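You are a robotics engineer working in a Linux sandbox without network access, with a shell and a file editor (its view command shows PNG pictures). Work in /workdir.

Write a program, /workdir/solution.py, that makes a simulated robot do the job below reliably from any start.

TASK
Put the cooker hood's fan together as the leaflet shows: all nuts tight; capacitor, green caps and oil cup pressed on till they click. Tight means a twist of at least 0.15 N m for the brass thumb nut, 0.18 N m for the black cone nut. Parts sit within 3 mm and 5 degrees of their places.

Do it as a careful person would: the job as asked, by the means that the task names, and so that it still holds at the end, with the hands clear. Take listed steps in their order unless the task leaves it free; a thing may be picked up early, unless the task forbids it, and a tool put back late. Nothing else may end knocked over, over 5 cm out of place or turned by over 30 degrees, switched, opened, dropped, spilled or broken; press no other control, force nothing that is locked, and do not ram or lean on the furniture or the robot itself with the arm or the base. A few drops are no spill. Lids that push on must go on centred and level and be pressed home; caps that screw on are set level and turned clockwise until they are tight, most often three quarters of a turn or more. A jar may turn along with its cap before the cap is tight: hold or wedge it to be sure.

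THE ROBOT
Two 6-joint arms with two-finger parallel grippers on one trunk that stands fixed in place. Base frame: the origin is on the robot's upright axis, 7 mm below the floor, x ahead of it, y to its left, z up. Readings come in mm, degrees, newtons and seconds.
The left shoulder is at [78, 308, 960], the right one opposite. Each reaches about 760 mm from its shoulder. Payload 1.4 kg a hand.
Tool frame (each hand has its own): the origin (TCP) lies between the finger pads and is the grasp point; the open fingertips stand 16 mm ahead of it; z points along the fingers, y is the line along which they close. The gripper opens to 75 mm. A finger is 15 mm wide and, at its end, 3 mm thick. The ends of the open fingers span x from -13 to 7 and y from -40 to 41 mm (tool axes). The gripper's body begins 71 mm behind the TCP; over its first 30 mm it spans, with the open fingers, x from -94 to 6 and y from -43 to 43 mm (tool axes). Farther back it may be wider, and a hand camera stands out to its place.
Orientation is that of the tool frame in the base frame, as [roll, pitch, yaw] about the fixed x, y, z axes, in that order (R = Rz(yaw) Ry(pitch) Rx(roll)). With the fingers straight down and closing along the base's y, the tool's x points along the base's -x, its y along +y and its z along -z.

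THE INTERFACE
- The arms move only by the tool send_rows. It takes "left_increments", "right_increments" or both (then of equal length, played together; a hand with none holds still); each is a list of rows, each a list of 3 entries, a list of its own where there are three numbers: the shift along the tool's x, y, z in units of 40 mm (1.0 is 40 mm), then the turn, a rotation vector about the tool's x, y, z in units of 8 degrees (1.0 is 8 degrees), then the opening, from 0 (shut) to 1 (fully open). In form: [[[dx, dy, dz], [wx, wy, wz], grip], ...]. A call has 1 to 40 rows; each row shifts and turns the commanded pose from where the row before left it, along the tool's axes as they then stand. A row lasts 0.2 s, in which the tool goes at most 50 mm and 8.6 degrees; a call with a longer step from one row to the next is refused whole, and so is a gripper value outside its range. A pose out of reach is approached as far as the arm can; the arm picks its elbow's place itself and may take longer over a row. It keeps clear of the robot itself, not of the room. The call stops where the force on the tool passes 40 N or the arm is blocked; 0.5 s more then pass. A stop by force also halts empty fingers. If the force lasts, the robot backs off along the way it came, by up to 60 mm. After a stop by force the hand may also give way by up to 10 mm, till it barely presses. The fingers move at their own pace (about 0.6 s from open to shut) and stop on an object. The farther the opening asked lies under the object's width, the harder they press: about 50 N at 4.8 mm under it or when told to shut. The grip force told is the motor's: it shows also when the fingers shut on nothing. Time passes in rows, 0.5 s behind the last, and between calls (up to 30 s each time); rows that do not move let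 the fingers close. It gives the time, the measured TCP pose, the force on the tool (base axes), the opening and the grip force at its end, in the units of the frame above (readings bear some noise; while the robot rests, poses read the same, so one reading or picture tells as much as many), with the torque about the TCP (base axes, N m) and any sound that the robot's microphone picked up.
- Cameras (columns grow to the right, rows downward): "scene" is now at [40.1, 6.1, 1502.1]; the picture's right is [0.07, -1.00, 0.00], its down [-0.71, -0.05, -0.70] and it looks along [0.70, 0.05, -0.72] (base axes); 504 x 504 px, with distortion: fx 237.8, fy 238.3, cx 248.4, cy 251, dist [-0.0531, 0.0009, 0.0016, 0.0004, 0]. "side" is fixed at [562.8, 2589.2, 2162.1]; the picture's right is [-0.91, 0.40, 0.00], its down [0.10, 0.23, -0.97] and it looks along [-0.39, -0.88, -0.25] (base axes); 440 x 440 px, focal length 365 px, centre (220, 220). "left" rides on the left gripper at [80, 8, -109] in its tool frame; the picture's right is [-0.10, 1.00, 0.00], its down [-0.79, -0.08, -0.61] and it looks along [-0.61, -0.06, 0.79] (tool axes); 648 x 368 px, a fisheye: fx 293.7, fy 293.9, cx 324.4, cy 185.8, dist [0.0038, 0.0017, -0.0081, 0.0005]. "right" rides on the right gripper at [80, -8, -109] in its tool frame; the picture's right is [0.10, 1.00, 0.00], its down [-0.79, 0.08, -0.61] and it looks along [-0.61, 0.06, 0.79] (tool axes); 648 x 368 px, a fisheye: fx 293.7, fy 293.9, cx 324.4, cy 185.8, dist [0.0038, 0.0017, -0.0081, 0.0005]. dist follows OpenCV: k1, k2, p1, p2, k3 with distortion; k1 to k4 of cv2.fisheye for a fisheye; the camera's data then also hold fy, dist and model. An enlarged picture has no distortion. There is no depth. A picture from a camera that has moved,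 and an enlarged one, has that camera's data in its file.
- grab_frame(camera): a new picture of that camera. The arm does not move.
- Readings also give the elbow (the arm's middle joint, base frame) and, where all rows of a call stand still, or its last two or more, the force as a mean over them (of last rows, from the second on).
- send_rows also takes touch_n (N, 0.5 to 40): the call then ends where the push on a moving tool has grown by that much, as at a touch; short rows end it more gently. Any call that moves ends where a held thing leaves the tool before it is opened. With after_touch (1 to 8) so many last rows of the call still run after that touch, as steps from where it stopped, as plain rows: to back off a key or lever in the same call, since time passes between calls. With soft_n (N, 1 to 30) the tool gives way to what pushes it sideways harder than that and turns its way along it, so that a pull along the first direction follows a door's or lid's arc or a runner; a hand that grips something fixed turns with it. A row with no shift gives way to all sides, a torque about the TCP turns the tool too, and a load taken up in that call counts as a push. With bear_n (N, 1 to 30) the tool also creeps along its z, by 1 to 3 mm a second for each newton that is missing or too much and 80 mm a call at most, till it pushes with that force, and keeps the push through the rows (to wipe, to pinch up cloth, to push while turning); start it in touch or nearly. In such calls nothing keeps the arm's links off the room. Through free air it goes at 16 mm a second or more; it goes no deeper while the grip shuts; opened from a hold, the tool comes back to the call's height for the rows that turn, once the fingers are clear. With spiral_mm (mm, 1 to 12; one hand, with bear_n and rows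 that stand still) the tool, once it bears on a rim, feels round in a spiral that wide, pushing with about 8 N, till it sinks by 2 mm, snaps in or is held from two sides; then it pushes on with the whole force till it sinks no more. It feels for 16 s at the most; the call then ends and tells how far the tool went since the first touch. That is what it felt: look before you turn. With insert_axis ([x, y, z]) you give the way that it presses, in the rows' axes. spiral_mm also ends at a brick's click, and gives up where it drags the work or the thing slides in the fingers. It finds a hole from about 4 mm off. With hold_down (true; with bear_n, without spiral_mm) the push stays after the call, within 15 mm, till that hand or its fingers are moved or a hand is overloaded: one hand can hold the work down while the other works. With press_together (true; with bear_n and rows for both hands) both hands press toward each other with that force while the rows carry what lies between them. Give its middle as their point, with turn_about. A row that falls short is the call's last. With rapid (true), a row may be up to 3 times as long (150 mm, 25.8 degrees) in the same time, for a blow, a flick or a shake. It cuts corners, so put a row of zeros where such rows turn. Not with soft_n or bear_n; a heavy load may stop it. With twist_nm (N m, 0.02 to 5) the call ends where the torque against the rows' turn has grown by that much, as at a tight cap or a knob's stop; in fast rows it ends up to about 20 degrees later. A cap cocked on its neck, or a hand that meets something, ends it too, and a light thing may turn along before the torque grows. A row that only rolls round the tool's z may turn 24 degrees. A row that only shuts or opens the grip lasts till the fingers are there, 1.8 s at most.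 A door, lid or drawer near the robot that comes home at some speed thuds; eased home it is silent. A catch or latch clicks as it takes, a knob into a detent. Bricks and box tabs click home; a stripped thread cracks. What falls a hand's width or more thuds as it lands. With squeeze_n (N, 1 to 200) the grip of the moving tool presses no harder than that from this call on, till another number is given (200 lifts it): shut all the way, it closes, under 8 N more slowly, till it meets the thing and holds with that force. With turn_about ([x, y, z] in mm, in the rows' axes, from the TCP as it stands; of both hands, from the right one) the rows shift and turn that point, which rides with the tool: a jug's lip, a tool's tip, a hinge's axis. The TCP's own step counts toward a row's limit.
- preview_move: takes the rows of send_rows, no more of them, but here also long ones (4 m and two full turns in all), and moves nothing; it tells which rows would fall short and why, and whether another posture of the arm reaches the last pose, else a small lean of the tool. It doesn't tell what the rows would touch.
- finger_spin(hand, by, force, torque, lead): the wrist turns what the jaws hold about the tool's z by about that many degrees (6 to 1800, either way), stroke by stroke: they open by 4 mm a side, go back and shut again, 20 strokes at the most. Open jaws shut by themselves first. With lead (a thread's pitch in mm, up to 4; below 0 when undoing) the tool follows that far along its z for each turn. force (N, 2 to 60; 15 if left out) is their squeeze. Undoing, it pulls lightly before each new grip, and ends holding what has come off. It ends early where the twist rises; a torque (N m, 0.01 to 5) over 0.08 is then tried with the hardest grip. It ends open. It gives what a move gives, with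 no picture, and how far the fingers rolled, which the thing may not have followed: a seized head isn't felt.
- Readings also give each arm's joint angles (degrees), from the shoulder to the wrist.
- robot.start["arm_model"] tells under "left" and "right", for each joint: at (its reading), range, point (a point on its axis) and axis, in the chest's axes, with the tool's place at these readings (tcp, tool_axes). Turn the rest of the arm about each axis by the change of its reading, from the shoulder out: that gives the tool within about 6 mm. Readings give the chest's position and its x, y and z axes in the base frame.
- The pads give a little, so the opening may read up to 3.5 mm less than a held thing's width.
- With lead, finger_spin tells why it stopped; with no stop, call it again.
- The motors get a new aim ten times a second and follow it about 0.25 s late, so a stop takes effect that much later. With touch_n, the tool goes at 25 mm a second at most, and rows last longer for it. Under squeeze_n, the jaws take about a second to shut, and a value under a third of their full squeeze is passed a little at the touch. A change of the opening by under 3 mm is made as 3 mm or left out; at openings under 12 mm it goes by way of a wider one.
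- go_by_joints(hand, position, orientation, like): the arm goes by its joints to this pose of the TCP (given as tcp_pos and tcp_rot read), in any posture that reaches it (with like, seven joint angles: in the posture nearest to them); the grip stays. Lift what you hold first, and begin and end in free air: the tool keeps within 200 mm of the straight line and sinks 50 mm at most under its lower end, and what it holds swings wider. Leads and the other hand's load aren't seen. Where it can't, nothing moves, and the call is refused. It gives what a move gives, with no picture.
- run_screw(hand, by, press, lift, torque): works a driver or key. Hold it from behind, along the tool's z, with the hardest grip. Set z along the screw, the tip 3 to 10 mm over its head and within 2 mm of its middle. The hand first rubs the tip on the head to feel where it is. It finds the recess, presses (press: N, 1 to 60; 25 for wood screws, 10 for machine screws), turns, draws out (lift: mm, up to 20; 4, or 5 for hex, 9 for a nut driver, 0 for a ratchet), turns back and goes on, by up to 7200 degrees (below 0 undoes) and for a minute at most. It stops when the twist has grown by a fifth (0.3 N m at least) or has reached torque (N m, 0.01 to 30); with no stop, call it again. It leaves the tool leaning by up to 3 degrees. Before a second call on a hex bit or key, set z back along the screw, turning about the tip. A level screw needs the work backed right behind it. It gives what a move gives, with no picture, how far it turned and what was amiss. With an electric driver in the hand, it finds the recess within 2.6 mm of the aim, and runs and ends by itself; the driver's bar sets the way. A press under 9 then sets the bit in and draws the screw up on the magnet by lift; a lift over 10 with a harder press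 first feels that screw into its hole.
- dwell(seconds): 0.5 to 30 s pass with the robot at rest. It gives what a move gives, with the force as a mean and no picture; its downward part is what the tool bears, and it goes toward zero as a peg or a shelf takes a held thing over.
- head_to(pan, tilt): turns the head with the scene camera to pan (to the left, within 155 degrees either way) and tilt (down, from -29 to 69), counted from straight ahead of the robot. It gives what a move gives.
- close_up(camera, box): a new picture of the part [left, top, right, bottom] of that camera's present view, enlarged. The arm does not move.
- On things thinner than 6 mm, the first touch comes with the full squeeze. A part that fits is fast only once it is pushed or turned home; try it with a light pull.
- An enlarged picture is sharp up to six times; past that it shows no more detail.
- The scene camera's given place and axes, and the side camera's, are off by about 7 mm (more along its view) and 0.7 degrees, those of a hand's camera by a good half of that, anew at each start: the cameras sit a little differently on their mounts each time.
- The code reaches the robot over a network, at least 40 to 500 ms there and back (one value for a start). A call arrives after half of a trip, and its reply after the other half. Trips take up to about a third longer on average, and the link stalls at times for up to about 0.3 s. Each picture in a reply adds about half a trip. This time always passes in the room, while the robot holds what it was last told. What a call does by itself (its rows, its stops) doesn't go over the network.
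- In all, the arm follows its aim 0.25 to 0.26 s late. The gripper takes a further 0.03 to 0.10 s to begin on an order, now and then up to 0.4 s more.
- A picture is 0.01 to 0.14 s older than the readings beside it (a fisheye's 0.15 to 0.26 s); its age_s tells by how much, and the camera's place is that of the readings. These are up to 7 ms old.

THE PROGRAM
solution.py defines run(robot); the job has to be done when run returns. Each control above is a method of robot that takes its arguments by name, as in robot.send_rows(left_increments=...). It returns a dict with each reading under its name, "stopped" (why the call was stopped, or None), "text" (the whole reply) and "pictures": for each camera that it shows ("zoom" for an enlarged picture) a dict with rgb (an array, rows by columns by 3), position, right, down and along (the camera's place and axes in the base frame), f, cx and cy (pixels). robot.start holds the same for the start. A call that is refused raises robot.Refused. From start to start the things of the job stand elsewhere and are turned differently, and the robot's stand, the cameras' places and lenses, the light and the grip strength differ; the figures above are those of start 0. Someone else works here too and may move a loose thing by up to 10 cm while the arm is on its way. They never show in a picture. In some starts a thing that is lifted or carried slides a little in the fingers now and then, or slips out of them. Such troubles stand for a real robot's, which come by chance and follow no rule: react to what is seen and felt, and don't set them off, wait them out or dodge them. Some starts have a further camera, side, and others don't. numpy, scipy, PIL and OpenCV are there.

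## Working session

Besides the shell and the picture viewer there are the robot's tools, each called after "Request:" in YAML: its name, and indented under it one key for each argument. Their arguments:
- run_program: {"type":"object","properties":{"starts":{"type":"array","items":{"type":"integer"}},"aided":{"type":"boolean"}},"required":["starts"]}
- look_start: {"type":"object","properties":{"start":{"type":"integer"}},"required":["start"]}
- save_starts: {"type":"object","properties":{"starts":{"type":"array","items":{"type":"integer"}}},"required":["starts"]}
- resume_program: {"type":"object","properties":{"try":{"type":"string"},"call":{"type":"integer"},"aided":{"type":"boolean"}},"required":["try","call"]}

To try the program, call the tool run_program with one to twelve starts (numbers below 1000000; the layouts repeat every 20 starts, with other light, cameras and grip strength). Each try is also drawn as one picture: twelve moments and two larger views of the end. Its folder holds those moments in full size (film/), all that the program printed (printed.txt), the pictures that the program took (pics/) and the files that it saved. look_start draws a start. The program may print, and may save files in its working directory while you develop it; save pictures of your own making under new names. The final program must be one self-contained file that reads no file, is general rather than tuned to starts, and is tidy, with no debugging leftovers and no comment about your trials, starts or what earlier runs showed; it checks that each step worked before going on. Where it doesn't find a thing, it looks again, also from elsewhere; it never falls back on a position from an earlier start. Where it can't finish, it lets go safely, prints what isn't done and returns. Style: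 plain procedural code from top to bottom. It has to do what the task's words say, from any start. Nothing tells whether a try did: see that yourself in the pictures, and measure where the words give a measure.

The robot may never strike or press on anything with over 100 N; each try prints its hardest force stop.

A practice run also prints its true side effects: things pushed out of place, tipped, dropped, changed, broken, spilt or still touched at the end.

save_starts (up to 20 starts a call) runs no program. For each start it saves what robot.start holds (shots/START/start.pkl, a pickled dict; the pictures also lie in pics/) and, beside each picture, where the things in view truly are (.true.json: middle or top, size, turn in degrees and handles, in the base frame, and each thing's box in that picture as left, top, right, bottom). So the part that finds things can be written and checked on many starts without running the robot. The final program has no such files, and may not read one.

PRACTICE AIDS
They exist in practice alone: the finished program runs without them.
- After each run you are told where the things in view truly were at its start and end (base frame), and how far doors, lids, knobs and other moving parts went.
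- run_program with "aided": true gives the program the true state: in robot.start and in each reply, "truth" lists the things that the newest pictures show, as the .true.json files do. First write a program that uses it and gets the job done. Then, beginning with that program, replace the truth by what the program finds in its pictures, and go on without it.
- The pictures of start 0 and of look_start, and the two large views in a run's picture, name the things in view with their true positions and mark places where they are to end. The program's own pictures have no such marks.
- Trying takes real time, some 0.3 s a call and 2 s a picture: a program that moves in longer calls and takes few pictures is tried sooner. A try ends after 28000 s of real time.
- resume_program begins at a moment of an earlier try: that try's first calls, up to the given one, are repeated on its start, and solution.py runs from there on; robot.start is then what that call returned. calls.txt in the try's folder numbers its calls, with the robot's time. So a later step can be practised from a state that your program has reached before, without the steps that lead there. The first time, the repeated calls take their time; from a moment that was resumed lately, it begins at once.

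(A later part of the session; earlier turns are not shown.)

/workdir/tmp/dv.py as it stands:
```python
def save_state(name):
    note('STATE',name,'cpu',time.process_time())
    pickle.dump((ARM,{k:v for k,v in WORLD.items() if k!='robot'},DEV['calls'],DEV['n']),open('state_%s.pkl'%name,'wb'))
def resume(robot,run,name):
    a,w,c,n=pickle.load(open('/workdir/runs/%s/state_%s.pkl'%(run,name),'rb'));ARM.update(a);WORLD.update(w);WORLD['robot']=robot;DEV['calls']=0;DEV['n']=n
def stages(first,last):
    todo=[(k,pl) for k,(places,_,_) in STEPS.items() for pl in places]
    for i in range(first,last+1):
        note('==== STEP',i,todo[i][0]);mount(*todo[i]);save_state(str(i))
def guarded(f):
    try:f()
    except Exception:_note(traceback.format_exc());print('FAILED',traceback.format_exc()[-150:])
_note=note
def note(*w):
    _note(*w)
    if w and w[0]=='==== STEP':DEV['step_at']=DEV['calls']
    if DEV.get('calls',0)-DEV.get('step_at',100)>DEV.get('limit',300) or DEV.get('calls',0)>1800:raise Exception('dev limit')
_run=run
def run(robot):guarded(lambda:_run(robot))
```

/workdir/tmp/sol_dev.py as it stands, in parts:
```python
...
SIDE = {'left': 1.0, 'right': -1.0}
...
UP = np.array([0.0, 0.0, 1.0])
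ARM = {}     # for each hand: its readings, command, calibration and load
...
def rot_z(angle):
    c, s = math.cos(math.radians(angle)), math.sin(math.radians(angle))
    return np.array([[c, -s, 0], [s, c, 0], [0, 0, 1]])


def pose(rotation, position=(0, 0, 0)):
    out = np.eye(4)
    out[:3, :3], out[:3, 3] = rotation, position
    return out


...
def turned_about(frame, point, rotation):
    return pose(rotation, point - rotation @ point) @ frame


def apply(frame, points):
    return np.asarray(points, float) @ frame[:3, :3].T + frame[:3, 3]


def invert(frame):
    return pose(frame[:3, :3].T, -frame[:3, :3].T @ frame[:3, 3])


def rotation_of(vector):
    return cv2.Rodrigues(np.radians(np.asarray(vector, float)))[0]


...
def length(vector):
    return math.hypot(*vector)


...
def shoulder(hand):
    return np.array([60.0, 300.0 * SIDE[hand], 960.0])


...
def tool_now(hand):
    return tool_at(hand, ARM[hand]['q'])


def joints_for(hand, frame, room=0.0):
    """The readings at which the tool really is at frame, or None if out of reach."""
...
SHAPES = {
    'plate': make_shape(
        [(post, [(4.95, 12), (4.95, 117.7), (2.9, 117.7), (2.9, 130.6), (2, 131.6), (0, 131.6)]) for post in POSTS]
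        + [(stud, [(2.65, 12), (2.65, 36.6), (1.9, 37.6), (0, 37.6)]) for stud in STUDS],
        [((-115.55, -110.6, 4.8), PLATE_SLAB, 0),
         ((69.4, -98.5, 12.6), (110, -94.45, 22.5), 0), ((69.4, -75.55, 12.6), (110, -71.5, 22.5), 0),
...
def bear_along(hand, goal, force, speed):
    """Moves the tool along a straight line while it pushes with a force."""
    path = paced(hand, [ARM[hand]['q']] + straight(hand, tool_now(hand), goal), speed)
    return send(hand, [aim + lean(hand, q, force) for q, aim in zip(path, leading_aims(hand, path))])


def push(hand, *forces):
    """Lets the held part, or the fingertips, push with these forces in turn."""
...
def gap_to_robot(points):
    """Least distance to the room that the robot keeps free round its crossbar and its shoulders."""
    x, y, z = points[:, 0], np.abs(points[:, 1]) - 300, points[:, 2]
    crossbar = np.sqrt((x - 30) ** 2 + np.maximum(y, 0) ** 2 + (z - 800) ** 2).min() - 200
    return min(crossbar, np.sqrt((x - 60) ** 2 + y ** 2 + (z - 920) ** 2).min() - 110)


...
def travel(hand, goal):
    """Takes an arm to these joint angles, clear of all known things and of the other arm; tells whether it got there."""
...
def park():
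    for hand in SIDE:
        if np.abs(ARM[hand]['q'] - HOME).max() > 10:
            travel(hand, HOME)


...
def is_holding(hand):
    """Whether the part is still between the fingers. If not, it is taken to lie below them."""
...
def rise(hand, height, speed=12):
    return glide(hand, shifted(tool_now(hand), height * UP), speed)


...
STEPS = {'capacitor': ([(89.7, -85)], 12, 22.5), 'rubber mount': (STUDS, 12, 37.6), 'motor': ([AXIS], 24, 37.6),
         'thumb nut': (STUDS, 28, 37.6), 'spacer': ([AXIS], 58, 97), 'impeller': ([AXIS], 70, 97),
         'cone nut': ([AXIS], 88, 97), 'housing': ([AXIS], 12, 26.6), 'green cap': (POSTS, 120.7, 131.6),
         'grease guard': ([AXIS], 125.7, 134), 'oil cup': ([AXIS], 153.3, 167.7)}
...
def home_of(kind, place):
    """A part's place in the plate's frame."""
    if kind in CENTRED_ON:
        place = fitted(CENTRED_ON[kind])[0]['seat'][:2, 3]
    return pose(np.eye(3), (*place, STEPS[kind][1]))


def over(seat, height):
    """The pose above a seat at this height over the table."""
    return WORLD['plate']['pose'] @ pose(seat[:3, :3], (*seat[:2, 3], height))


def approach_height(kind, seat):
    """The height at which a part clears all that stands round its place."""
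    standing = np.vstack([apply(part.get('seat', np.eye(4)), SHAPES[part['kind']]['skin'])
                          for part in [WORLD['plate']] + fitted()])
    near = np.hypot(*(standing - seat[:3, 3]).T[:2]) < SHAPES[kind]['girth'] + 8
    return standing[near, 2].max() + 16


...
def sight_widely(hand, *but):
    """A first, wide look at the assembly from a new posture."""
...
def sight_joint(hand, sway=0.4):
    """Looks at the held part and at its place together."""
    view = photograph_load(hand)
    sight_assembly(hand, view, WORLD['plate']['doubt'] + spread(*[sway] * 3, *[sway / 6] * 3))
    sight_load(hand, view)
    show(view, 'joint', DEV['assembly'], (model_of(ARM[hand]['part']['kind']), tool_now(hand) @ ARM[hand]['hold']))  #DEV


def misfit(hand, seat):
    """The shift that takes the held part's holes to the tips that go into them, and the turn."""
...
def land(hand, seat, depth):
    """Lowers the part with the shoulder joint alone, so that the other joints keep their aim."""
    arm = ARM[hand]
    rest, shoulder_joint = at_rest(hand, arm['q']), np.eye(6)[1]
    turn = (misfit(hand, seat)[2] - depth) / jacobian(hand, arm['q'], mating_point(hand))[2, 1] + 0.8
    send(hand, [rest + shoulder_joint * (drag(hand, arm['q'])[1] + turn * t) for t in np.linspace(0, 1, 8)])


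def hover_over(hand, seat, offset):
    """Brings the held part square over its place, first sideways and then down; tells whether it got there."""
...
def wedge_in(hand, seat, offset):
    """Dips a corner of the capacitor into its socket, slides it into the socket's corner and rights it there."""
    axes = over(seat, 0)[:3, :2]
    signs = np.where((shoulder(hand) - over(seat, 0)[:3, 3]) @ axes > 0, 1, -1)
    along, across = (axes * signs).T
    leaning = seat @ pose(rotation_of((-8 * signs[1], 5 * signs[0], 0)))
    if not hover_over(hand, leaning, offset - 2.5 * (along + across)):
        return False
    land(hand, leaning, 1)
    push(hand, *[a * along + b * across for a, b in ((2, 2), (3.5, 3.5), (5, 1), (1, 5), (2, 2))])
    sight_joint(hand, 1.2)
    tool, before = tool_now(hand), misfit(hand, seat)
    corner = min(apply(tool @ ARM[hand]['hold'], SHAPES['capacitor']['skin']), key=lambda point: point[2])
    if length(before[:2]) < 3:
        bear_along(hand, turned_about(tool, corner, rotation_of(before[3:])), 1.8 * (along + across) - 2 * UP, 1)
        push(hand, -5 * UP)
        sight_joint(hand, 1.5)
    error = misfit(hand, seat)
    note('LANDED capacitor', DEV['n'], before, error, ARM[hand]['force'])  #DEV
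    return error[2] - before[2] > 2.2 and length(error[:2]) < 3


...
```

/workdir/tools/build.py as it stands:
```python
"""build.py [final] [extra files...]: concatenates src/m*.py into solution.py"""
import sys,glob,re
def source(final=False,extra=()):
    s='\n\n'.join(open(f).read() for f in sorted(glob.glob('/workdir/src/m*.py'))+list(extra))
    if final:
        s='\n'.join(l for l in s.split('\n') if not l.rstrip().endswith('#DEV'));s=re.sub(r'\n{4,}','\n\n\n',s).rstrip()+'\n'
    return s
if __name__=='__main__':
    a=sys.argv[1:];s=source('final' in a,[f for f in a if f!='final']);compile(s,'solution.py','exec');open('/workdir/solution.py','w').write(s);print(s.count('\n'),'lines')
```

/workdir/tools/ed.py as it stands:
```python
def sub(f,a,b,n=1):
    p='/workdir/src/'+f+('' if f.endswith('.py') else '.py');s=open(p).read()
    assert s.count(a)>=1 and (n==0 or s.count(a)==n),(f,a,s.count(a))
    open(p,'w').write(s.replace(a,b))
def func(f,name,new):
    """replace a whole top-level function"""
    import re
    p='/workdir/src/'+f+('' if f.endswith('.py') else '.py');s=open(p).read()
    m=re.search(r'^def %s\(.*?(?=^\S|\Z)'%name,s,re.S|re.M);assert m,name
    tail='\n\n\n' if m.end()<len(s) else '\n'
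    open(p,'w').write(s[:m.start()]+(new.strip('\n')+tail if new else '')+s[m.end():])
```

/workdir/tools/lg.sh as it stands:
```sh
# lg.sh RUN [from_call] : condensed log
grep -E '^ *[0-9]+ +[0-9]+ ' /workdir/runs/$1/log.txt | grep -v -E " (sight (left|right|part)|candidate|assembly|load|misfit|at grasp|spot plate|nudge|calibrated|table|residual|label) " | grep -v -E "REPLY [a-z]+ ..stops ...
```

```bash
cd /workdir && cat > /tmp/e.py <<'EOF'
from ed import *
sub('m4_paths','''    crossbar = np.sqrt((x - 30) ** 2 + np.maximum(y, 0) ** 2 + (z - 800) ** 2).min() - 200''','''    crossbar = np.sqrt((x + 30) ** 2 + np.maximum(y - 120, 0) ** 2 + (z - 830) ** 2).min() - 213''')
EOF
cd tools && PYTHONPATH=.:$PYTHONPATH python3 /tmp/e.py && cd ..; grep -h "LANDED capacitor" runs/038_start*/log.txt | sed -E 's/ +/ /g; s/\[ /[/g; s/([0-9]\.[0-9])[0-9]/\1/g' | cut -d' ' -f3,6- | cut -c1-130 | head -24; sh tools/lg.sh 038_start135 165 200 | cut -c1-120 | grep -v LANDED
```

```text
199 69 [0.3 -0.8 0.1 -5.0 7.0 -0.1] [0.5 -1.3 4.0 -0.2 0.0 0.2] [1.5 0.4 6.6]
180 67 [0.3 -0.2 -0.6 -6.0 5.6 0.2] [0.2 -0.7 3.4 -0.1 -0.0 0.2] [-0.5 -1.6 7.6]
157 61 [-2.4 -0.9 2.2 -5.8 6.0 0.1 ] [-1.8 -0.8 5.2 0.0 -0.1 -0.2] [0. 0.6 5.5]
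160 62 [0.0 -1.1 0.3 -4.5 6.8 0.3] [0.1 -1.8 3.8 -0.4 -0.1 0.4] [0. -0.1 5. ]
177 67 [0.4 2.2 0.7 7.4 3.8 0.1] [0.3 2.0 4.0 0.0 -0.1 0.0] [-2.5 -1.3 8.2]
155 62 [0.1 -1.1 0.3 -5.0 6.7 0.4] [0.1 -1.8 4.3 0.0 0.2 0.0] [1. 0.9 6.4]
183 68 [0.2 -0.8 -0.0 -4.1 7.3 0.2] [0.6 -1.2 4.2 -0.5 -0.2 -0.2] [-1.5 0.5 7.1]
202 73 [-1.0 -0.2 0.6 5.1 5.1 -0.0] [-1.3 -0.2 4.5 0.6 0.1 0.3] [0.6 0. 7.1]
181 65 [25.6 15.9 5.9 -1.2 1.1 -1.2] [25.6 15.9 5.9 -1.2 1.1 -1.2] [-0.7 -0.8 0.4]
193 69 [16.7 15.1 2.9 -1.4 3.1 -1.4] [16.7 15.1 2.9 -1.4 3.1 -1.4] [0.6 2.7 2.5]
211 75 [23.4 14.5 3.2 -1.6 2.0 -1.2] [23.4 14.5 3.2 -1.6 2.0 -1.2] [0.6 2.1 0.1]
227 80 [25.8 16.7 3.1 -0.5 2.1 -1.6] [25.8 16.7 3.1 -0.5 2.1 -1.6] [0.4 0.1 -0.1]
246 86 [-2.2 0.1 0.7 -3.8 6.8 -0.4] [5.9 7.9 2.3 1.4 -0.6 -0.4 ] [1.2 -0.5 7.1]
257 90 [24.6 15.0 4.6 -0.8 1.6 -1.3 ] [24.6 15.0 4.6 -0.8 1.6 -1.3 ] [0.9 0.6 -0.7]
306 104 [23.9 12.8 3.0 -2.1 1.0 -1.0] [23.9 12.8 3.0 -2.1 1.0 -1.0] [0.6 0.2 0.1]
319 108 [23.6 12.4 4.3 -1.1 2.1 -1.7] [23.6 12.4 4.3 -1.1 2.1 -1.7] [0. -1.1 0.6]
338 113 [24.9 13.7 3.3 -1.2 2.1 -1.4] [24.9 13.7 3.3 -1.2 2.1 -1.4] [-0.2 -0.4 -0.1]
354 118 [-1.9 0.7 0.2 -4.3 7.3 -0.9] [7.8 10.5 2.0 2.0 -1.1 -0.3] [-0.1 -1.3 7. ]
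370 123 [-1.9 0.4 0.7 -4.0 5.4 -0.8 ] [4.7 7.2 2.2 1.2 -0.3 -0.2] [1.3 1.3 7.4]
387 128 [28.0 14.0 3.1 -0.8 0.4 -1.6] [28.0 14.0 3.1 -0.8 0.4 -1.6] [-0.4 -0.5 0. ]
193 65 [0.2 3.3 -9.4 6.4 1.7 -0.7] [0.2 3.3 -9.4 6.4 1.7 -0.7] [2.2 -1.7 4.3]
224 72 [16.2 -1.8 -9.8 6.4 -0.1 -1.4] [16.2 -1.8 -9.8 6.4 -0.1 -1.4] [0.5 -0.1 6. ]
256 79 [20.7 -2.4 -10.8 7.5 -0.6 -1.4 ] [20.7 -2.4 -10.8 7.5 -0.6 -1.4 ] [-0.6 -0.4 3.7]
288 86 [17.1 -3.4 -11.6 7.4 -0.3 -1.2] [17.1 -3.4 -11.6 7.4 -0.3 -1.2] [2.3 -0.4 5.1]
168 closed capacitor 30.9 32
170 STATE held170 cpu 38.53
178 lined up 0 0.33 [-3.4 -4.34 -5.15 -0.8 -0.88 -0.07]
190 lined up 0 0.42 [-3.64 -4.79 -5.67 -0.44 -0.04 -0.09]
```

```bash
cd /workdir && cat > tmp/x.py <<'EOF'
def wedge(hand, seat, mode):
    axes = over(seat, 0)[:3, :2]
    signs = np.where((shoulder(hand) - over(seat, 0)[:3, 3]) @ axes > 0, 1, -1)
    along, across = (axes * signs).T
    k,z,big=mode
    leaning = seat @ pose(rotation_of((-8*big * signs[1], 5*big * signs[0], 0)))
    if not hover_over(hand, leaning, - 2.5 * (along + across)):
        return note('RES',mode,'nohover')
    land(hand, leaning, 1); landed=misfit(hand,seat)[:3]
    push(hand, *[k*(a * along + b * across)-z*UP for a, b in ((2, 2), (3.5, 3.5), (5, 1), (1, 5), (2, 2))])
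    sight_joint(hand, 1.2)
    tool, before = tool_now(hand), misfit(hand, seat)
    corner = min(apply(tool @ ARM[hand]['hold'], SHAPES['capacitor']['skin']), key=lambda point: point[2])
    if length(before[:2]) < 3:
        bear_along(hand, turned_about(tool, corner, rotation_of(before[3:])), 1.8*k * (along + across) - 2 * UP, 1)
        push(hand, -5 * UP)
        sight_joint(hand, 1.5)
    error = misfit(hand, seat)
    note('RES',mode,error[2] - before[2] > 2.2 and length(error[:2]) < 3,landed.round(1), before[:3].round(1), error[:3].round(1))
def main(robot,run,state):
    resume(robot,run,state); hand=next(h for h in SIDE if ARM[h]['part'])
    home=home_of('capacitor',STEPS['capacitor'][0][0])
    opts=[(home@pose(rot_z(y))) for y in (0,180)]
    qs=[joints_for(hand,over(s,approach_height('capacitor',s))@invert(ARM[hand]['hold']),-3) for s in opts]
    i=min((i for i in (0,1) if qs[i] is not None),key=lambda i:abs(qs[i][5])); seat=opts[i]
    travel(hand,qs[i]); sight_widely(hand)
    for rep in range(3):
        for mode in MODES:
            if not is_holding(hand): return
            wedge(hand,seat,mode); rise(hand,max(misfit(hand,seat)[2],0)+8,6)
MODES=[(1,2.5,1),(0.6,0,1),(0.6,2.5,1),(0.35,1.5,1),(1,0,1.6),(0.6,1,1.6)]
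def run(robot):guarded(lambda:main(robot,'038_start135','held170'))
EOF
sed -i "s/DEV.get('limit',300) or DEV.get('calls',0)>1800/DEV.get('limit',450) or DEV.get('calls',0)>2400/" tmp/dv.py; python3 tools/build.py tmp/dv.py tmp/x.py
```

```text
2643 lines
```

Request:
resume_program:
  try: "038_start135"
  call: 170

```text
start 135: the program ran to its end; ended at 692 s after 346 calls; force stops 0; side effects: hf capacitor is still touched; picture: runs/040_start135/film.png
truly, at the start (base frame, mm): fan back plate middle [542.0, 205.0, 798.0], turned -81.0 degrees; fan motor middle [455.0, -21.0, 779.0], turned 163.0 degrees; rubber mount middle [488.0, 371.0, 749.0], turned 83.0 degrees; rubber mount middle [342.0, 405.0, 749.0], turned -81.0 degrees; rubber mount middle [335.0, 452.0, 749.0], turned -81.0 degrees; white shaft spacer middle [485.0, -141.0, 749.0], turned 131.0 degrees; fan impeller middle [651.0, -73.0, 764.0], turned 109.0 degrees; fan housing middle [483.0, 510.0, 804.0], turned -81.0 degrees; grease guard middle [692.0, -259.0, 762.0], turned -118.0 degrees; brass thumb nut middle [319.0, 501.0, 752.0], turned 165.0 degrees; brass thumb nut middle [389.0, 652.0, 752.0], turned -62.0 degrees; brass thumb nut middle [295.0, 652.0, 743.0], turned 103.0 degrees; black cone nut middle [392.0, -197.0, 748.0], turned -151.0 degrees; green push cap middle [650.0, 402.0, 741.0], turned 82.0 degrees; green push cap middle [294.0, 431.0, 742.0], turned -29.0 degrees; green push cap middle [528.0, 344.0, 741.0], turned -160.0 degrees
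truly, at the end (base frame, mm): fan back plate middle [445.0, 170.0, 798.0], turned -89.0 degrees; fan motor middle [455.0, -21.0, 779.0], turned 163.0 degrees; rubber mount middle [488.0, 371.0, 749.0], turned 83.0 degrees; rubber mount middle [342.0, 405.0, 749.0], turned -81.0 degrees; rubber mount middle [335.0, 452.0, 749.0], turned -81.0 degrees; white shaft spacer middle [485.0, -141.0, 749.0], turned 131.0 degrees; fan impeller middle [651.0, -73.0, 764.0], turned 109.0 degrees; fan housing middle [483.0, 510.0, 804.0], turned -81.0 degrees; grease guard middle [692.0, -259.0, 762.0], turned -118.0 degrees; brass thumb nut middle [319.0, 501.0, 752.0], turned 165.0 degrees; brass thumb nut middle [389.0, 652.0, 752.0], turned -62.0 degrees; brass thumb nut middle [295.0, 652.0, 743.0], turned 103.0 degrees; black cone nut middle [392.0, -197.0, 748.0], turned -151.0 degrees; green push cap middle [650.0, 402.0, 741.0], turned 82.0 degrees; green push cap middle [294.0, 431.0, 742.0], turned -29.0 degrees; green push cap middle [528.0, 344.0, 741.0], turned -160.0 degrees
```

```bash
cd /workdir && grep -h " RES " runs/040_start135/log.txt | sed -E 's/ +/ /g; s/\[ /[/g' | cut -d' ' -f5- | sort | cut -c1-100
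```

```text
(0.35, 1.5, 1) False [-0.9 -2.7 1.1] [-1.8 -2.6 0.7] [-1.8 -2.6 0.7]
(0.35, 1.5, 1) True [-2.2 -2.5 1.3] [-2.2 0.6 0.6] [-2.5 -0.5 5.6]
(0.35, 1.5, 1) True [-2.7 -2.1 1.4] [-2.2 0.5 0.5] [-1.9 -0.4 6.3]
(0.6, 0, 1) False [-1.8 -2.1 1. ] [1.2 4.2 0.8] [1.2 4.2 0.8]
(0.6, 0, 1) False [-2.2 -2. 1.4] [-2.1 0.5 0.7] [0.2 2.6 2.8]
(0.6, 0, 1) False [-2.2 -2. 1.6] [-2.1 0.5 0.6] [0.1 2.8 2.5]
(0.6, 1, 1.6) False [-2. -2.7 -0.6] [-2.5 0.2 -1.1] [0.8 3.7 2.7]
(0.6, 1, 1.6) False [-2.6 -3. -0.9] [-2.4 -2.9 -1.3] [-2.4 -2.9 -1.3]
(0.6, 1, 1.6) False [-2.7 -2.7 -0.2] [-3.2 -0. -0.6] [-3.2 -0. -0.6]
(0.6, 2.5, 1) False [-1.5 -2.4 0.9] [-2. -2.2 0.5] [1.2 0.2 2.3]
(0.6, 2.5, 1) True [-1.6 -1.7 1.1] [-1.8 -1.5 0.4] [1.7 2.4 2.9]
(0.6, 2.5, 1) True [-1.7 -2. 1.1] [-1.9 -1.9 0.5] [1.3 0.8 3. ]
(1, 0, 1.6) False [-2. -1.1 -0.1] [19.5 12.5 4.6] [19.5 12.5 4.6]
(1, 0, 1.6) False [-2.4 -2.5 -0.8] [-2.6 0.2 -1.2] [3.1 5.8 2.1]
(1, 0, 1.6) False [-2.5 -2.6 -0. ] [14.2 14.9 3.2] [14.2 14.9 3.2]
(1, 2.5, 1) False [-1.1 -2.4 1.3] [-0.8 -1.6 -0. ] [6.5 5.7 2.2]
(1, 2.5, 1) False [-1.4 -2.6 1. ] [0.6 1.1 0.6] [7.9 8.4 2.5]
(1, 2.5, 1) False [-1.4 -2.6 1.1] [-1.1 -2.2 0.2] [5.3 4.6 2.4]
```

```bash
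cd /workdir && sed -i 's/k,z,big=mode/k,z,off=mode;big=1/; s/- 2.5 \* (along + across)/- off * (along + across)/; s/^MODES=.*/MODES=[(1,0,5),(0.6,0,5),(0.35,1.5,5),(0.5,1.5,5),(0.35,0,5),(0.35,1.5,3.5)]/; s/if length(before\[:2\]) < 3:/if length(before[:2]) < 4:/' tmp/x.py && python3 tools/build.py tmp/dv.py tmp/x.py
```

```text
2643 lines
```

Request:
resume_program:
  try: "038_start135"
  call: 170

```text
start 135: the program ran to its end; ended at 679 s after 327 calls; force stops 0; side effects: hf capacitor is still touched; picture: runs/041_start135/film.png
truly, at the start (base frame, mm): fan back plate middle [542.0, 205.0, 798.0], turned -81.0 degrees; fan motor middle [455.0, -21.0, 779.0], turned 163.0 degrees; rubber mount middle [488.0, 371.0, 749.0], turned 83.0 degrees; rubber mount middle [342.0, 405.0, 749.0], turned -81.0 degrees; rubber mount middle [335.0, 452.0, 749.0], turned -81.0 degrees; white shaft spacer middle [485.0, -141.0, 749.0], turned 131.0 degrees; fan impeller middle [651.0, -73.0, 764.0], turned 109.0 degrees; fan housing middle [483.0, 510.0, 804.0], turned -81.0 degrees; grease guard middle [692.0, -259.0, 762.0], turned -118.0 degrees; brass thumb nut middle [319.0, 501.0, 752.0], turned 165.0 degrees; brass thumb nut middle [389.0, 652.0, 752.0], turned -62.0 degrees; brass thumb nut middle [295.0, 652.0, 743.0], turned 103.0 degrees; black cone nut middle [392.0, -197.0, 748.0], turned -151.0 degrees; green push cap middle [650.0, 402.0, 741.0], turned 82.0 degrees; green push cap middle [294.0, 431.0, 742.0], turned -29.0 degrees; green push cap middle [528.0, 344.0, 741.0], turned -160.0 degrees
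truly, at the end (base frame, mm): fan back plate middle [444.0, 170.0, 798.0], turned -89.0 degrees; fan motor middle [455.0, -21.0, 779.0], turned 163.0 degrees; rubber mount middle [488.0, 371.0, 749.0], turned 83.0 degrees; rubber mount middle [342.0, 405.0, 749.0], turned -81.0 degrees; rubber mount middle [335.0, 452.0, 749.0], turned -81.0 degrees; white shaft spacer middle [485.0, -141.0, 749.0], turned 131.0 degrees; fan impeller middle [651.0, -73.0, 764.0], turned 109.0 degrees; fan housing middle [483.0, 510.0, 804.0], turned -81.0 degrees; grease guard middle [692.0, -259.0, 762.0], turned -118.0 degrees; brass thumb nut middle [319.0, 501.0, 752.0], turned 165.0 degrees; brass thumb nut middle [389.0, 652.0, 752.0], turned -62.0 degrees; brass thumb nut middle [295.0, 652.0, 743.0], turned 103.0 degrees; black cone nut middle [392.0, -197.0, 748.0], turned -151.0 degrees; green push cap middle [650.0, 402.0, 741.0], turned 82.0 degrees; green push cap middle [294.0, 431.0, 742.0], turned -29.0 degrees; green push cap middle [528.0, 344.0, 741.0], turned -160.0 degrees
```

```bash
cd /workdir && grep -h " RES " runs/041_start135/log.txt | sed -E 's/ +/ /g; s/\[ /[/g' | cut -d' ' -f5- | sort | cut -c1-100
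```

```text
(0.35, 0, 5) False [-3.4 -4.6 3. ] [-4.4 -4.3 2.2] [-4.4 -4.3 2.2]
(0.35, 0, 5) False [-4. -3.6 3.1] [-2.4 -2.4 2.2] [-2.1 -2.2 2. ]
(0.35, 0, 5) False [-4.3 -4.3 2.7] [-4.3 -3.9 2.5] [-4.3 -3.9 2.5]
(0.35, 1.5, 3.5) False [-2.3 -2.5 2.8] [-2.3 -2.5 2. ] [-1.6 -2.3 2.5]
(0.35, 1.5, 3.5) False [-2.8 -2.4 2.9] [-2.5 -2.2 2.2] [-2.5 -2. 2.1]
(0.35, 1.5, 3.5) True [-2.1 -2.6 1.8] [-2.6 -0.3 1.8] [-2. -0.4 5.4]
(0.35, 1.5, 5) False [-3.5 -4.9 3.2] [-4.3 -4.5 2.5] [-4.3 -4.5 2.5]
(0.35, 1.5, 5) False [-3.6 -4.5 2.9] [-3.9 -3.4 2.4] [-3.9 -3.4 2.4]
(0.35, 1.5, 5) False [-3.9 -4.1 3.4] [-3.4 -4.3 2.3] [-3.4 -4.3 2.3]
(0.5, 1.5, 5) False [-3.4 -3.3 2.6] [-3.8 -4. 2.4] [-3.8 -4. 2.4]
(0.5, 1.5, 5) False [-3.5 -3.7 3.1] [-4.5 -3.4 2.2] [-4.5 -3.4 2.2]
(0.5, 1.5, 5) False [-4.7 -4. 2.6] [-4.1 -3.5 2.4] [-4.1 -3.5 2.4]
(0.6, 0, 5) False [-4. -3.8 3.1] [-3.2 -3.7 2.4] [-3.2 -3.7 2.4]
(0.6, 0, 5) False [-4.1 -4.3 3. ] [-2.1 -2.5 2.2] [-1.6 -2.1 2.4]
(0.6, 0, 5) True [-5. -3.6 2.6] [-2.2 -0.2 2.3] [-1.7 -0.2 5.8]
(1, 0, 5) True [-3. -4.3 2.8] [-1.9 -0.1 1.9] [-1.3 -0.1 5.6]
(1, 0, 5) True [-3.4 -3.8 3.2] [-2. -0.3 2.5] [-1.2 -0.2 5.6]
(1, 0, 5) True [-4. -3.7 3. ] [-2. -0.3 2.4] [-1.9 -0.4 5.3]
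```

```bash
cd /workdir && cat > /tmp/e.py <<'EOF'
from ed import *
sub('m8b_seat','offset - 2.5 * (along + across)','offset - 5 * (along + across)')
sub('m8b_seat','''    if length(before[:2]) < 3:''','''    if length(before[:2]) < 4:''')
sub('m8b_seat','''error[2] - before[2] > 2.2 and length(error[:2]) < 3''','''error[2] - before[2] > 2.2 and length((error - before)[:2]) < 2''')
EOF
cd tools && PYTHONPATH=.:$PYTHONPATH python3 /tmp/e.py && cd ..; for s in 122 129 132; do grep "STATE held" runs/038_start$s/log.txt | tail -1; done; cat > tmp/x.py <<'EOF'
def main(robot,run,state):
    resume(robot,run,state); stages(16,16); park()
def run(robot):guarded(lambda:main(robot,'038_start129','15'))
EOF
grep "STATE 15" runs/038_start{129,132,122}/log.txt; python3 tools/build.py tmp/dv.py tmp/x.py
```

```text
2978 1601 STATE held1601 cpu 174.34
2031  995 STATE held995 cpu 127.49
2186 1110 STATE held1110 cpu 150.05
runs/038_start129/log.txt:2004  978 STATE 15 cpu 125.12
runs/038_start132/log.txt:2159 1093 STATE 15 cpu 147.46
runs/038_start122/log.txt:2952 1587 STATE 15 cpu 172.2
2614 lines
```

Request:
resume_program:
  try: "038_start129"
  call: 978

```text
start 129: the program ran to its end; ended at 2068 s after 45 calls; force stops 1, the hardest at 40 N; side effects: none; picture: runs/042_start129/film.png
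truly, at the start (base frame, mm): fan back plate middle [541.0, 111.0, 803.0], turned -90.0 degrees; fan motor middle [466.0, -127.0, 784.0], turned 175.0 degrees; rubber mount middle [481.0, 274.0, 754.0], turned 2.0 degrees; rubber mount middle [627.0, 320.0, 754.0], turned 33.0 degrees; rubber mount middle [369.0, 365.0, 754.0], turned -85.0 degrees; white shaft spacer middle [395.0, -361.0, 744.0], turned 28.0 degrees; fan impeller middle [639.0, -119.0, 769.0], turned -86.0 degrees; fan housing middle [517.0, 486.0, 809.0], turned -97.0 degrees; grease guard middle [661.0, -324.0, 769.0], turned -145.0 degrees; brass thumb nut middle [364.0, 419.0, 757.0], turned -85.0 degrees; brass thumb nut middle [359.0, 471.0, 757.0], turned -85.0 degrees; brass thumb nut middle [348.0, 589.0, 747.0], turned -74.0 degrees; black cone nut middle [385.0, -254.0, 753.0], turned -118.0 degrees; green push cap middle [539.0, 317.0, 757.0], turned -95.0 degrees; green push cap middle [320.0, 385.0, 747.0], turned -125.0 degrees; green push cap middle [338.0, 239.0, 747.0], turned 159.0 degrees
truly, at the end (base frame, mm): fan back plate middle [465.0, 79.0, 803.0], turned -89.0 degrees; fan motor middle [456.0, 65.0, 798.0], turned 151.0 degrees; rubber mount middle [434.0, 25.0, 756.0], turned 9.0 degrees; rubber mount middle [527.0, 79.0, 756.0], turned -135.0 degrees; white shaft spacer middle [464.0, 79.0, 802.0], turned 102.0 degrees; fan impeller middle [464.0, 79.0, 829.0], turned -67.0 degrees; fan housing middle [463.0, 79.0, 811.0], turned -89.0 degrees; grease guard middle [465.0, 79.0, 885.0], turned -88.0 degrees; brass thumb nut middle [435.0, 24.0, 776.0], turned 12.0 degrees; brass thumb nut middle [433.0, 132.0, 775.0], turned 113.0 degrees; brass thumb nut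 middle [527.0, 80.0, 775.0], turned -156.0 degrees; black cone nut middle [464.0, 79.0, 841.0], turned -117.0 degrees; green push cap middle [365.0, 77.0, 867.0], turned -136.0 degrees; green push cap middle [501.0, -15.0, 867.0], turned -122.0 degrees; green push cap middle [497.0, 173.0, 867.0], turned 93.0 degrees; brown oil cup middle [465.0, 79.0, 906.0], turned 174.0 degrees
```

```bash
cd /workdir && sh tools/lg.sh 042_start129 | grep -E "CENTRE|SEAT|PUSHED" | cut -c1-90; sh tools/lg.sh 038_start122 | awk '/STEP 1 /{f=1} /STEP 2 /{f=0} f' | grep -v -E "lined up|STATE|PLAN" | cut -c1-105
```

```text
34 PUSHED [-0.07 -0.21 14.63 0.08 0.06 -0. ]
35 CENTRE? [2.19 -1.6 14.63 0.23 -0.04 -0. ]
35 CENTRE [2.19 -1.6 3.23 0. 0. 0. ]
37 CENTRE [0.41 -0.47 0.2 0. 0. 0. ]
40 CENTRED [0.61 -0.39 13.7 0.72 0.56 -0. ]
44 SEAT oil cup 320 0.7 [-0.03 -0.18 153.17] 0.37
210 ==== STEP 1 rubber mount
213 inspect rubber mount left 73 0.75 0.17 [-0.82 -0.57 0.67]
213 PICK left rubber mount (315, 12, 0) [365.95 273.45 743.9 ]
225 closed rubber mount 17.4 20
258 WIGGLE [1.54 -1.16 2.93 0.32 -0.29 -0. ]
260 LANDED rubber mount 85 [2.46 -1.96 4.35 5.48 10.38 -0.03] [-2.6 0.9 5.4]
297 WIGGLE [5.85 -2.15 4.47 6.89 9.15 -0.01]
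299 LANDED rubber mount 99 [6.28 -2.47 4.44 7.28 9.63 -0.02] [1.3 -0.5 10.7]
303 SET DOWN left [390.62 467.79 753.63] 0.0
308 down 0.99
314 inspect rubber mount left 104 0.7 0.29 [2.67 -0.89 -1.55]
314 PICK left rubber mount (0, 12, 0) [386.68 473.91 755.11]
327 closed rubber mount 18.7 20
350 WIGGLE [1.56 -0.28 2.68 -0.09 -0.11 0. ]
352 LANDED rubber mount 115 [2.04 -0.19 12.03 0.56 -0.72 -0.01] [3.2 -0.1 3. ]
354 bear 5 [3.4 -1.4 8.2] [1.72 -0.19 25.59 0.58 -0.13 -0. ] 19.3
356 PUSHED [0.53 -1.06 22.95 1.04 0.26 -0.01]
360 SEAT rubber mount 118 0.9 [-0.28 61.76 11.43] 0.21
```

```bash
cd /workdir && awk '$2>=229 && $2<=256' runs/038_start122/log.txt | grep -E "nudge|lined| load | assembly " | sed -E 's/ +/ /g; s/\[ /[/g; s/^ ?[0-9]+ //' | cut -c1-110 | head -36
```

```text
229 assembly 77 0.67 [1.65 -0.01 2.15 0.1 0.13 0.53]
230 assembly 78 0.76 [-0.13 0.05 0.11 0.01 0.02 0.02]
230 load 78 0.82 [-0.19 0.07 0.26 -0.38 -0.14 0.09]
232 assembly 79 0.72 [-0.46 -0.24 0.14 0.04 -0.02 0.01]
232 load 79 0.82 [-0.07 0.02 0.1 -0.13 -0.05 0.03]
233 nudge [0. 0.55 0. -0.76 -0.42 0. ] [0.06 1.07 -1.37 -0.54 -0.62 -0. ]
234 nudge [0. 0. 0. 0.94 0.35 0. ] [-0.18 0.07 0.16 1.27 0.22 -0. ]
235 nudge [0. 0. 0. -0.5 -0.37 0. ] [0.03 0.08 0.91 -0.9 -0.39 0. ]
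236 nudge [0. -0.54 0. -0.35 0.09 0. ] [0.01 -0.14 -0.06 -0.07 -0.01 0. ]
237 nudge [0. -0.36 0. -0.23 0.13 0. ] [-0.08 -0.7 0.03 -0.39 0.02 -0. ]
238 assembly 80 0.75 [0.28 1.06 0.25 0.04 0.09 0.06]
238 load 80 0.8 [0.03 0.02 -0.03 0. -0. -0. ]
238 lined up 0 1.4 [-2.11 1.94 -5.66 1.09 0.29 -0. ]
239 nudge [0. 0.3 0. 0.17 0.36 0. ] [-0.03 0.34 -0.17 0.6 0.34 0.04]
240 nudge [0. 0. 0. -0.31 -0.07 0. ] [0.07 -0.03 -0.43 -0.21 -0.31 -0.01]
241 nudge [0. 0.29 0. 0.28 0.43 0. ] [0.04 0.24 0.04 0. 0.42 0. ]
242 nudge [0. 0. 0. 0.23 0.11 0. ] [-0.08 -0.01 -0.01 -0.01 0.12 -0.01]
243 nudge [0. 0. 0. 0.24 -0.23 0. ] [0.05 0.02 0.43 0.13 -0.32 0. ]
244 assembly 81 0.84 [0.18 -0.54 0.21 -0.03 -0. 0.03]
244 load 81 0.79 [-0.03 0. 0.05 -0.09 -0.02 0.02]
244 lined up 1 1.31 [0.9 0.25 -1.22 0.52 -0.42 -0. ]
245 nudge [0. -0.16 0. -0.27 0.16 0. ] [-0.04 -0.04 0.06 -1.05 0.16 0.01]
246 nudge [0. -0.19 0. 0.74 -0.1 0. ] [0.02 -0.34 0.32 0.25 -0.11 0. ]
247 nudge [0. 0. 0. 0.23 0.08 0. ] [0.06 0.02 -0.02 0.08 0.2 0. ]
248 nudge [0. 0. 0. 0.16 0.04 0. ] [-0.04 -0.05 0.1 0.75 -0.01 -0. ]
249 nudge [0. 0. 0. -0.68 -0.06 0. ] [-0.04 0.05 -0.1 -0.95 -0.09 -0. ]
250 assembly 82 0.76 [0.15 0.05 0.29 0.02 0. 0.03]
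250 load 82 0.81 [-0. -0.01 -0.01 0.07 -0.06 -0.02]
250 lined up 2 1.67 [-2.45 1.01 -2.9 0.85 0.58 -0. ]
251 nudge [0. -0. 0. 0.38 0.06 0. ] [-0.03 0.03 -0.01 0.42 0.16 0. ]
252 nudge [0. -0. 0. -0.04 -0.2 0. ] [0.13 0.04 0.02 0. -0.25 0.01]
253 nudge [0. -0. 0. -0.05 0.41 0. ] [0.05 -0.04 -0.03 -0.11 0.32 -0.01]
254 nudge [0. -0. 0. 0.09 0.22 0. ] [-0.12 -0.01 0.06 0.12 0.21 0. ]
255 nudge [0. -0. 0. -0.09 -0.31 0. ] [0.03 0.02 -0.01 -0.32 -0.08 0. ]
256 assembly 83 0.74 [-0.38 -0.4 -0.13 0.02 0.01 0.04]
256 load 83 0.81 [0.01 -0. -0. -0.01 0.06 0. ]
```

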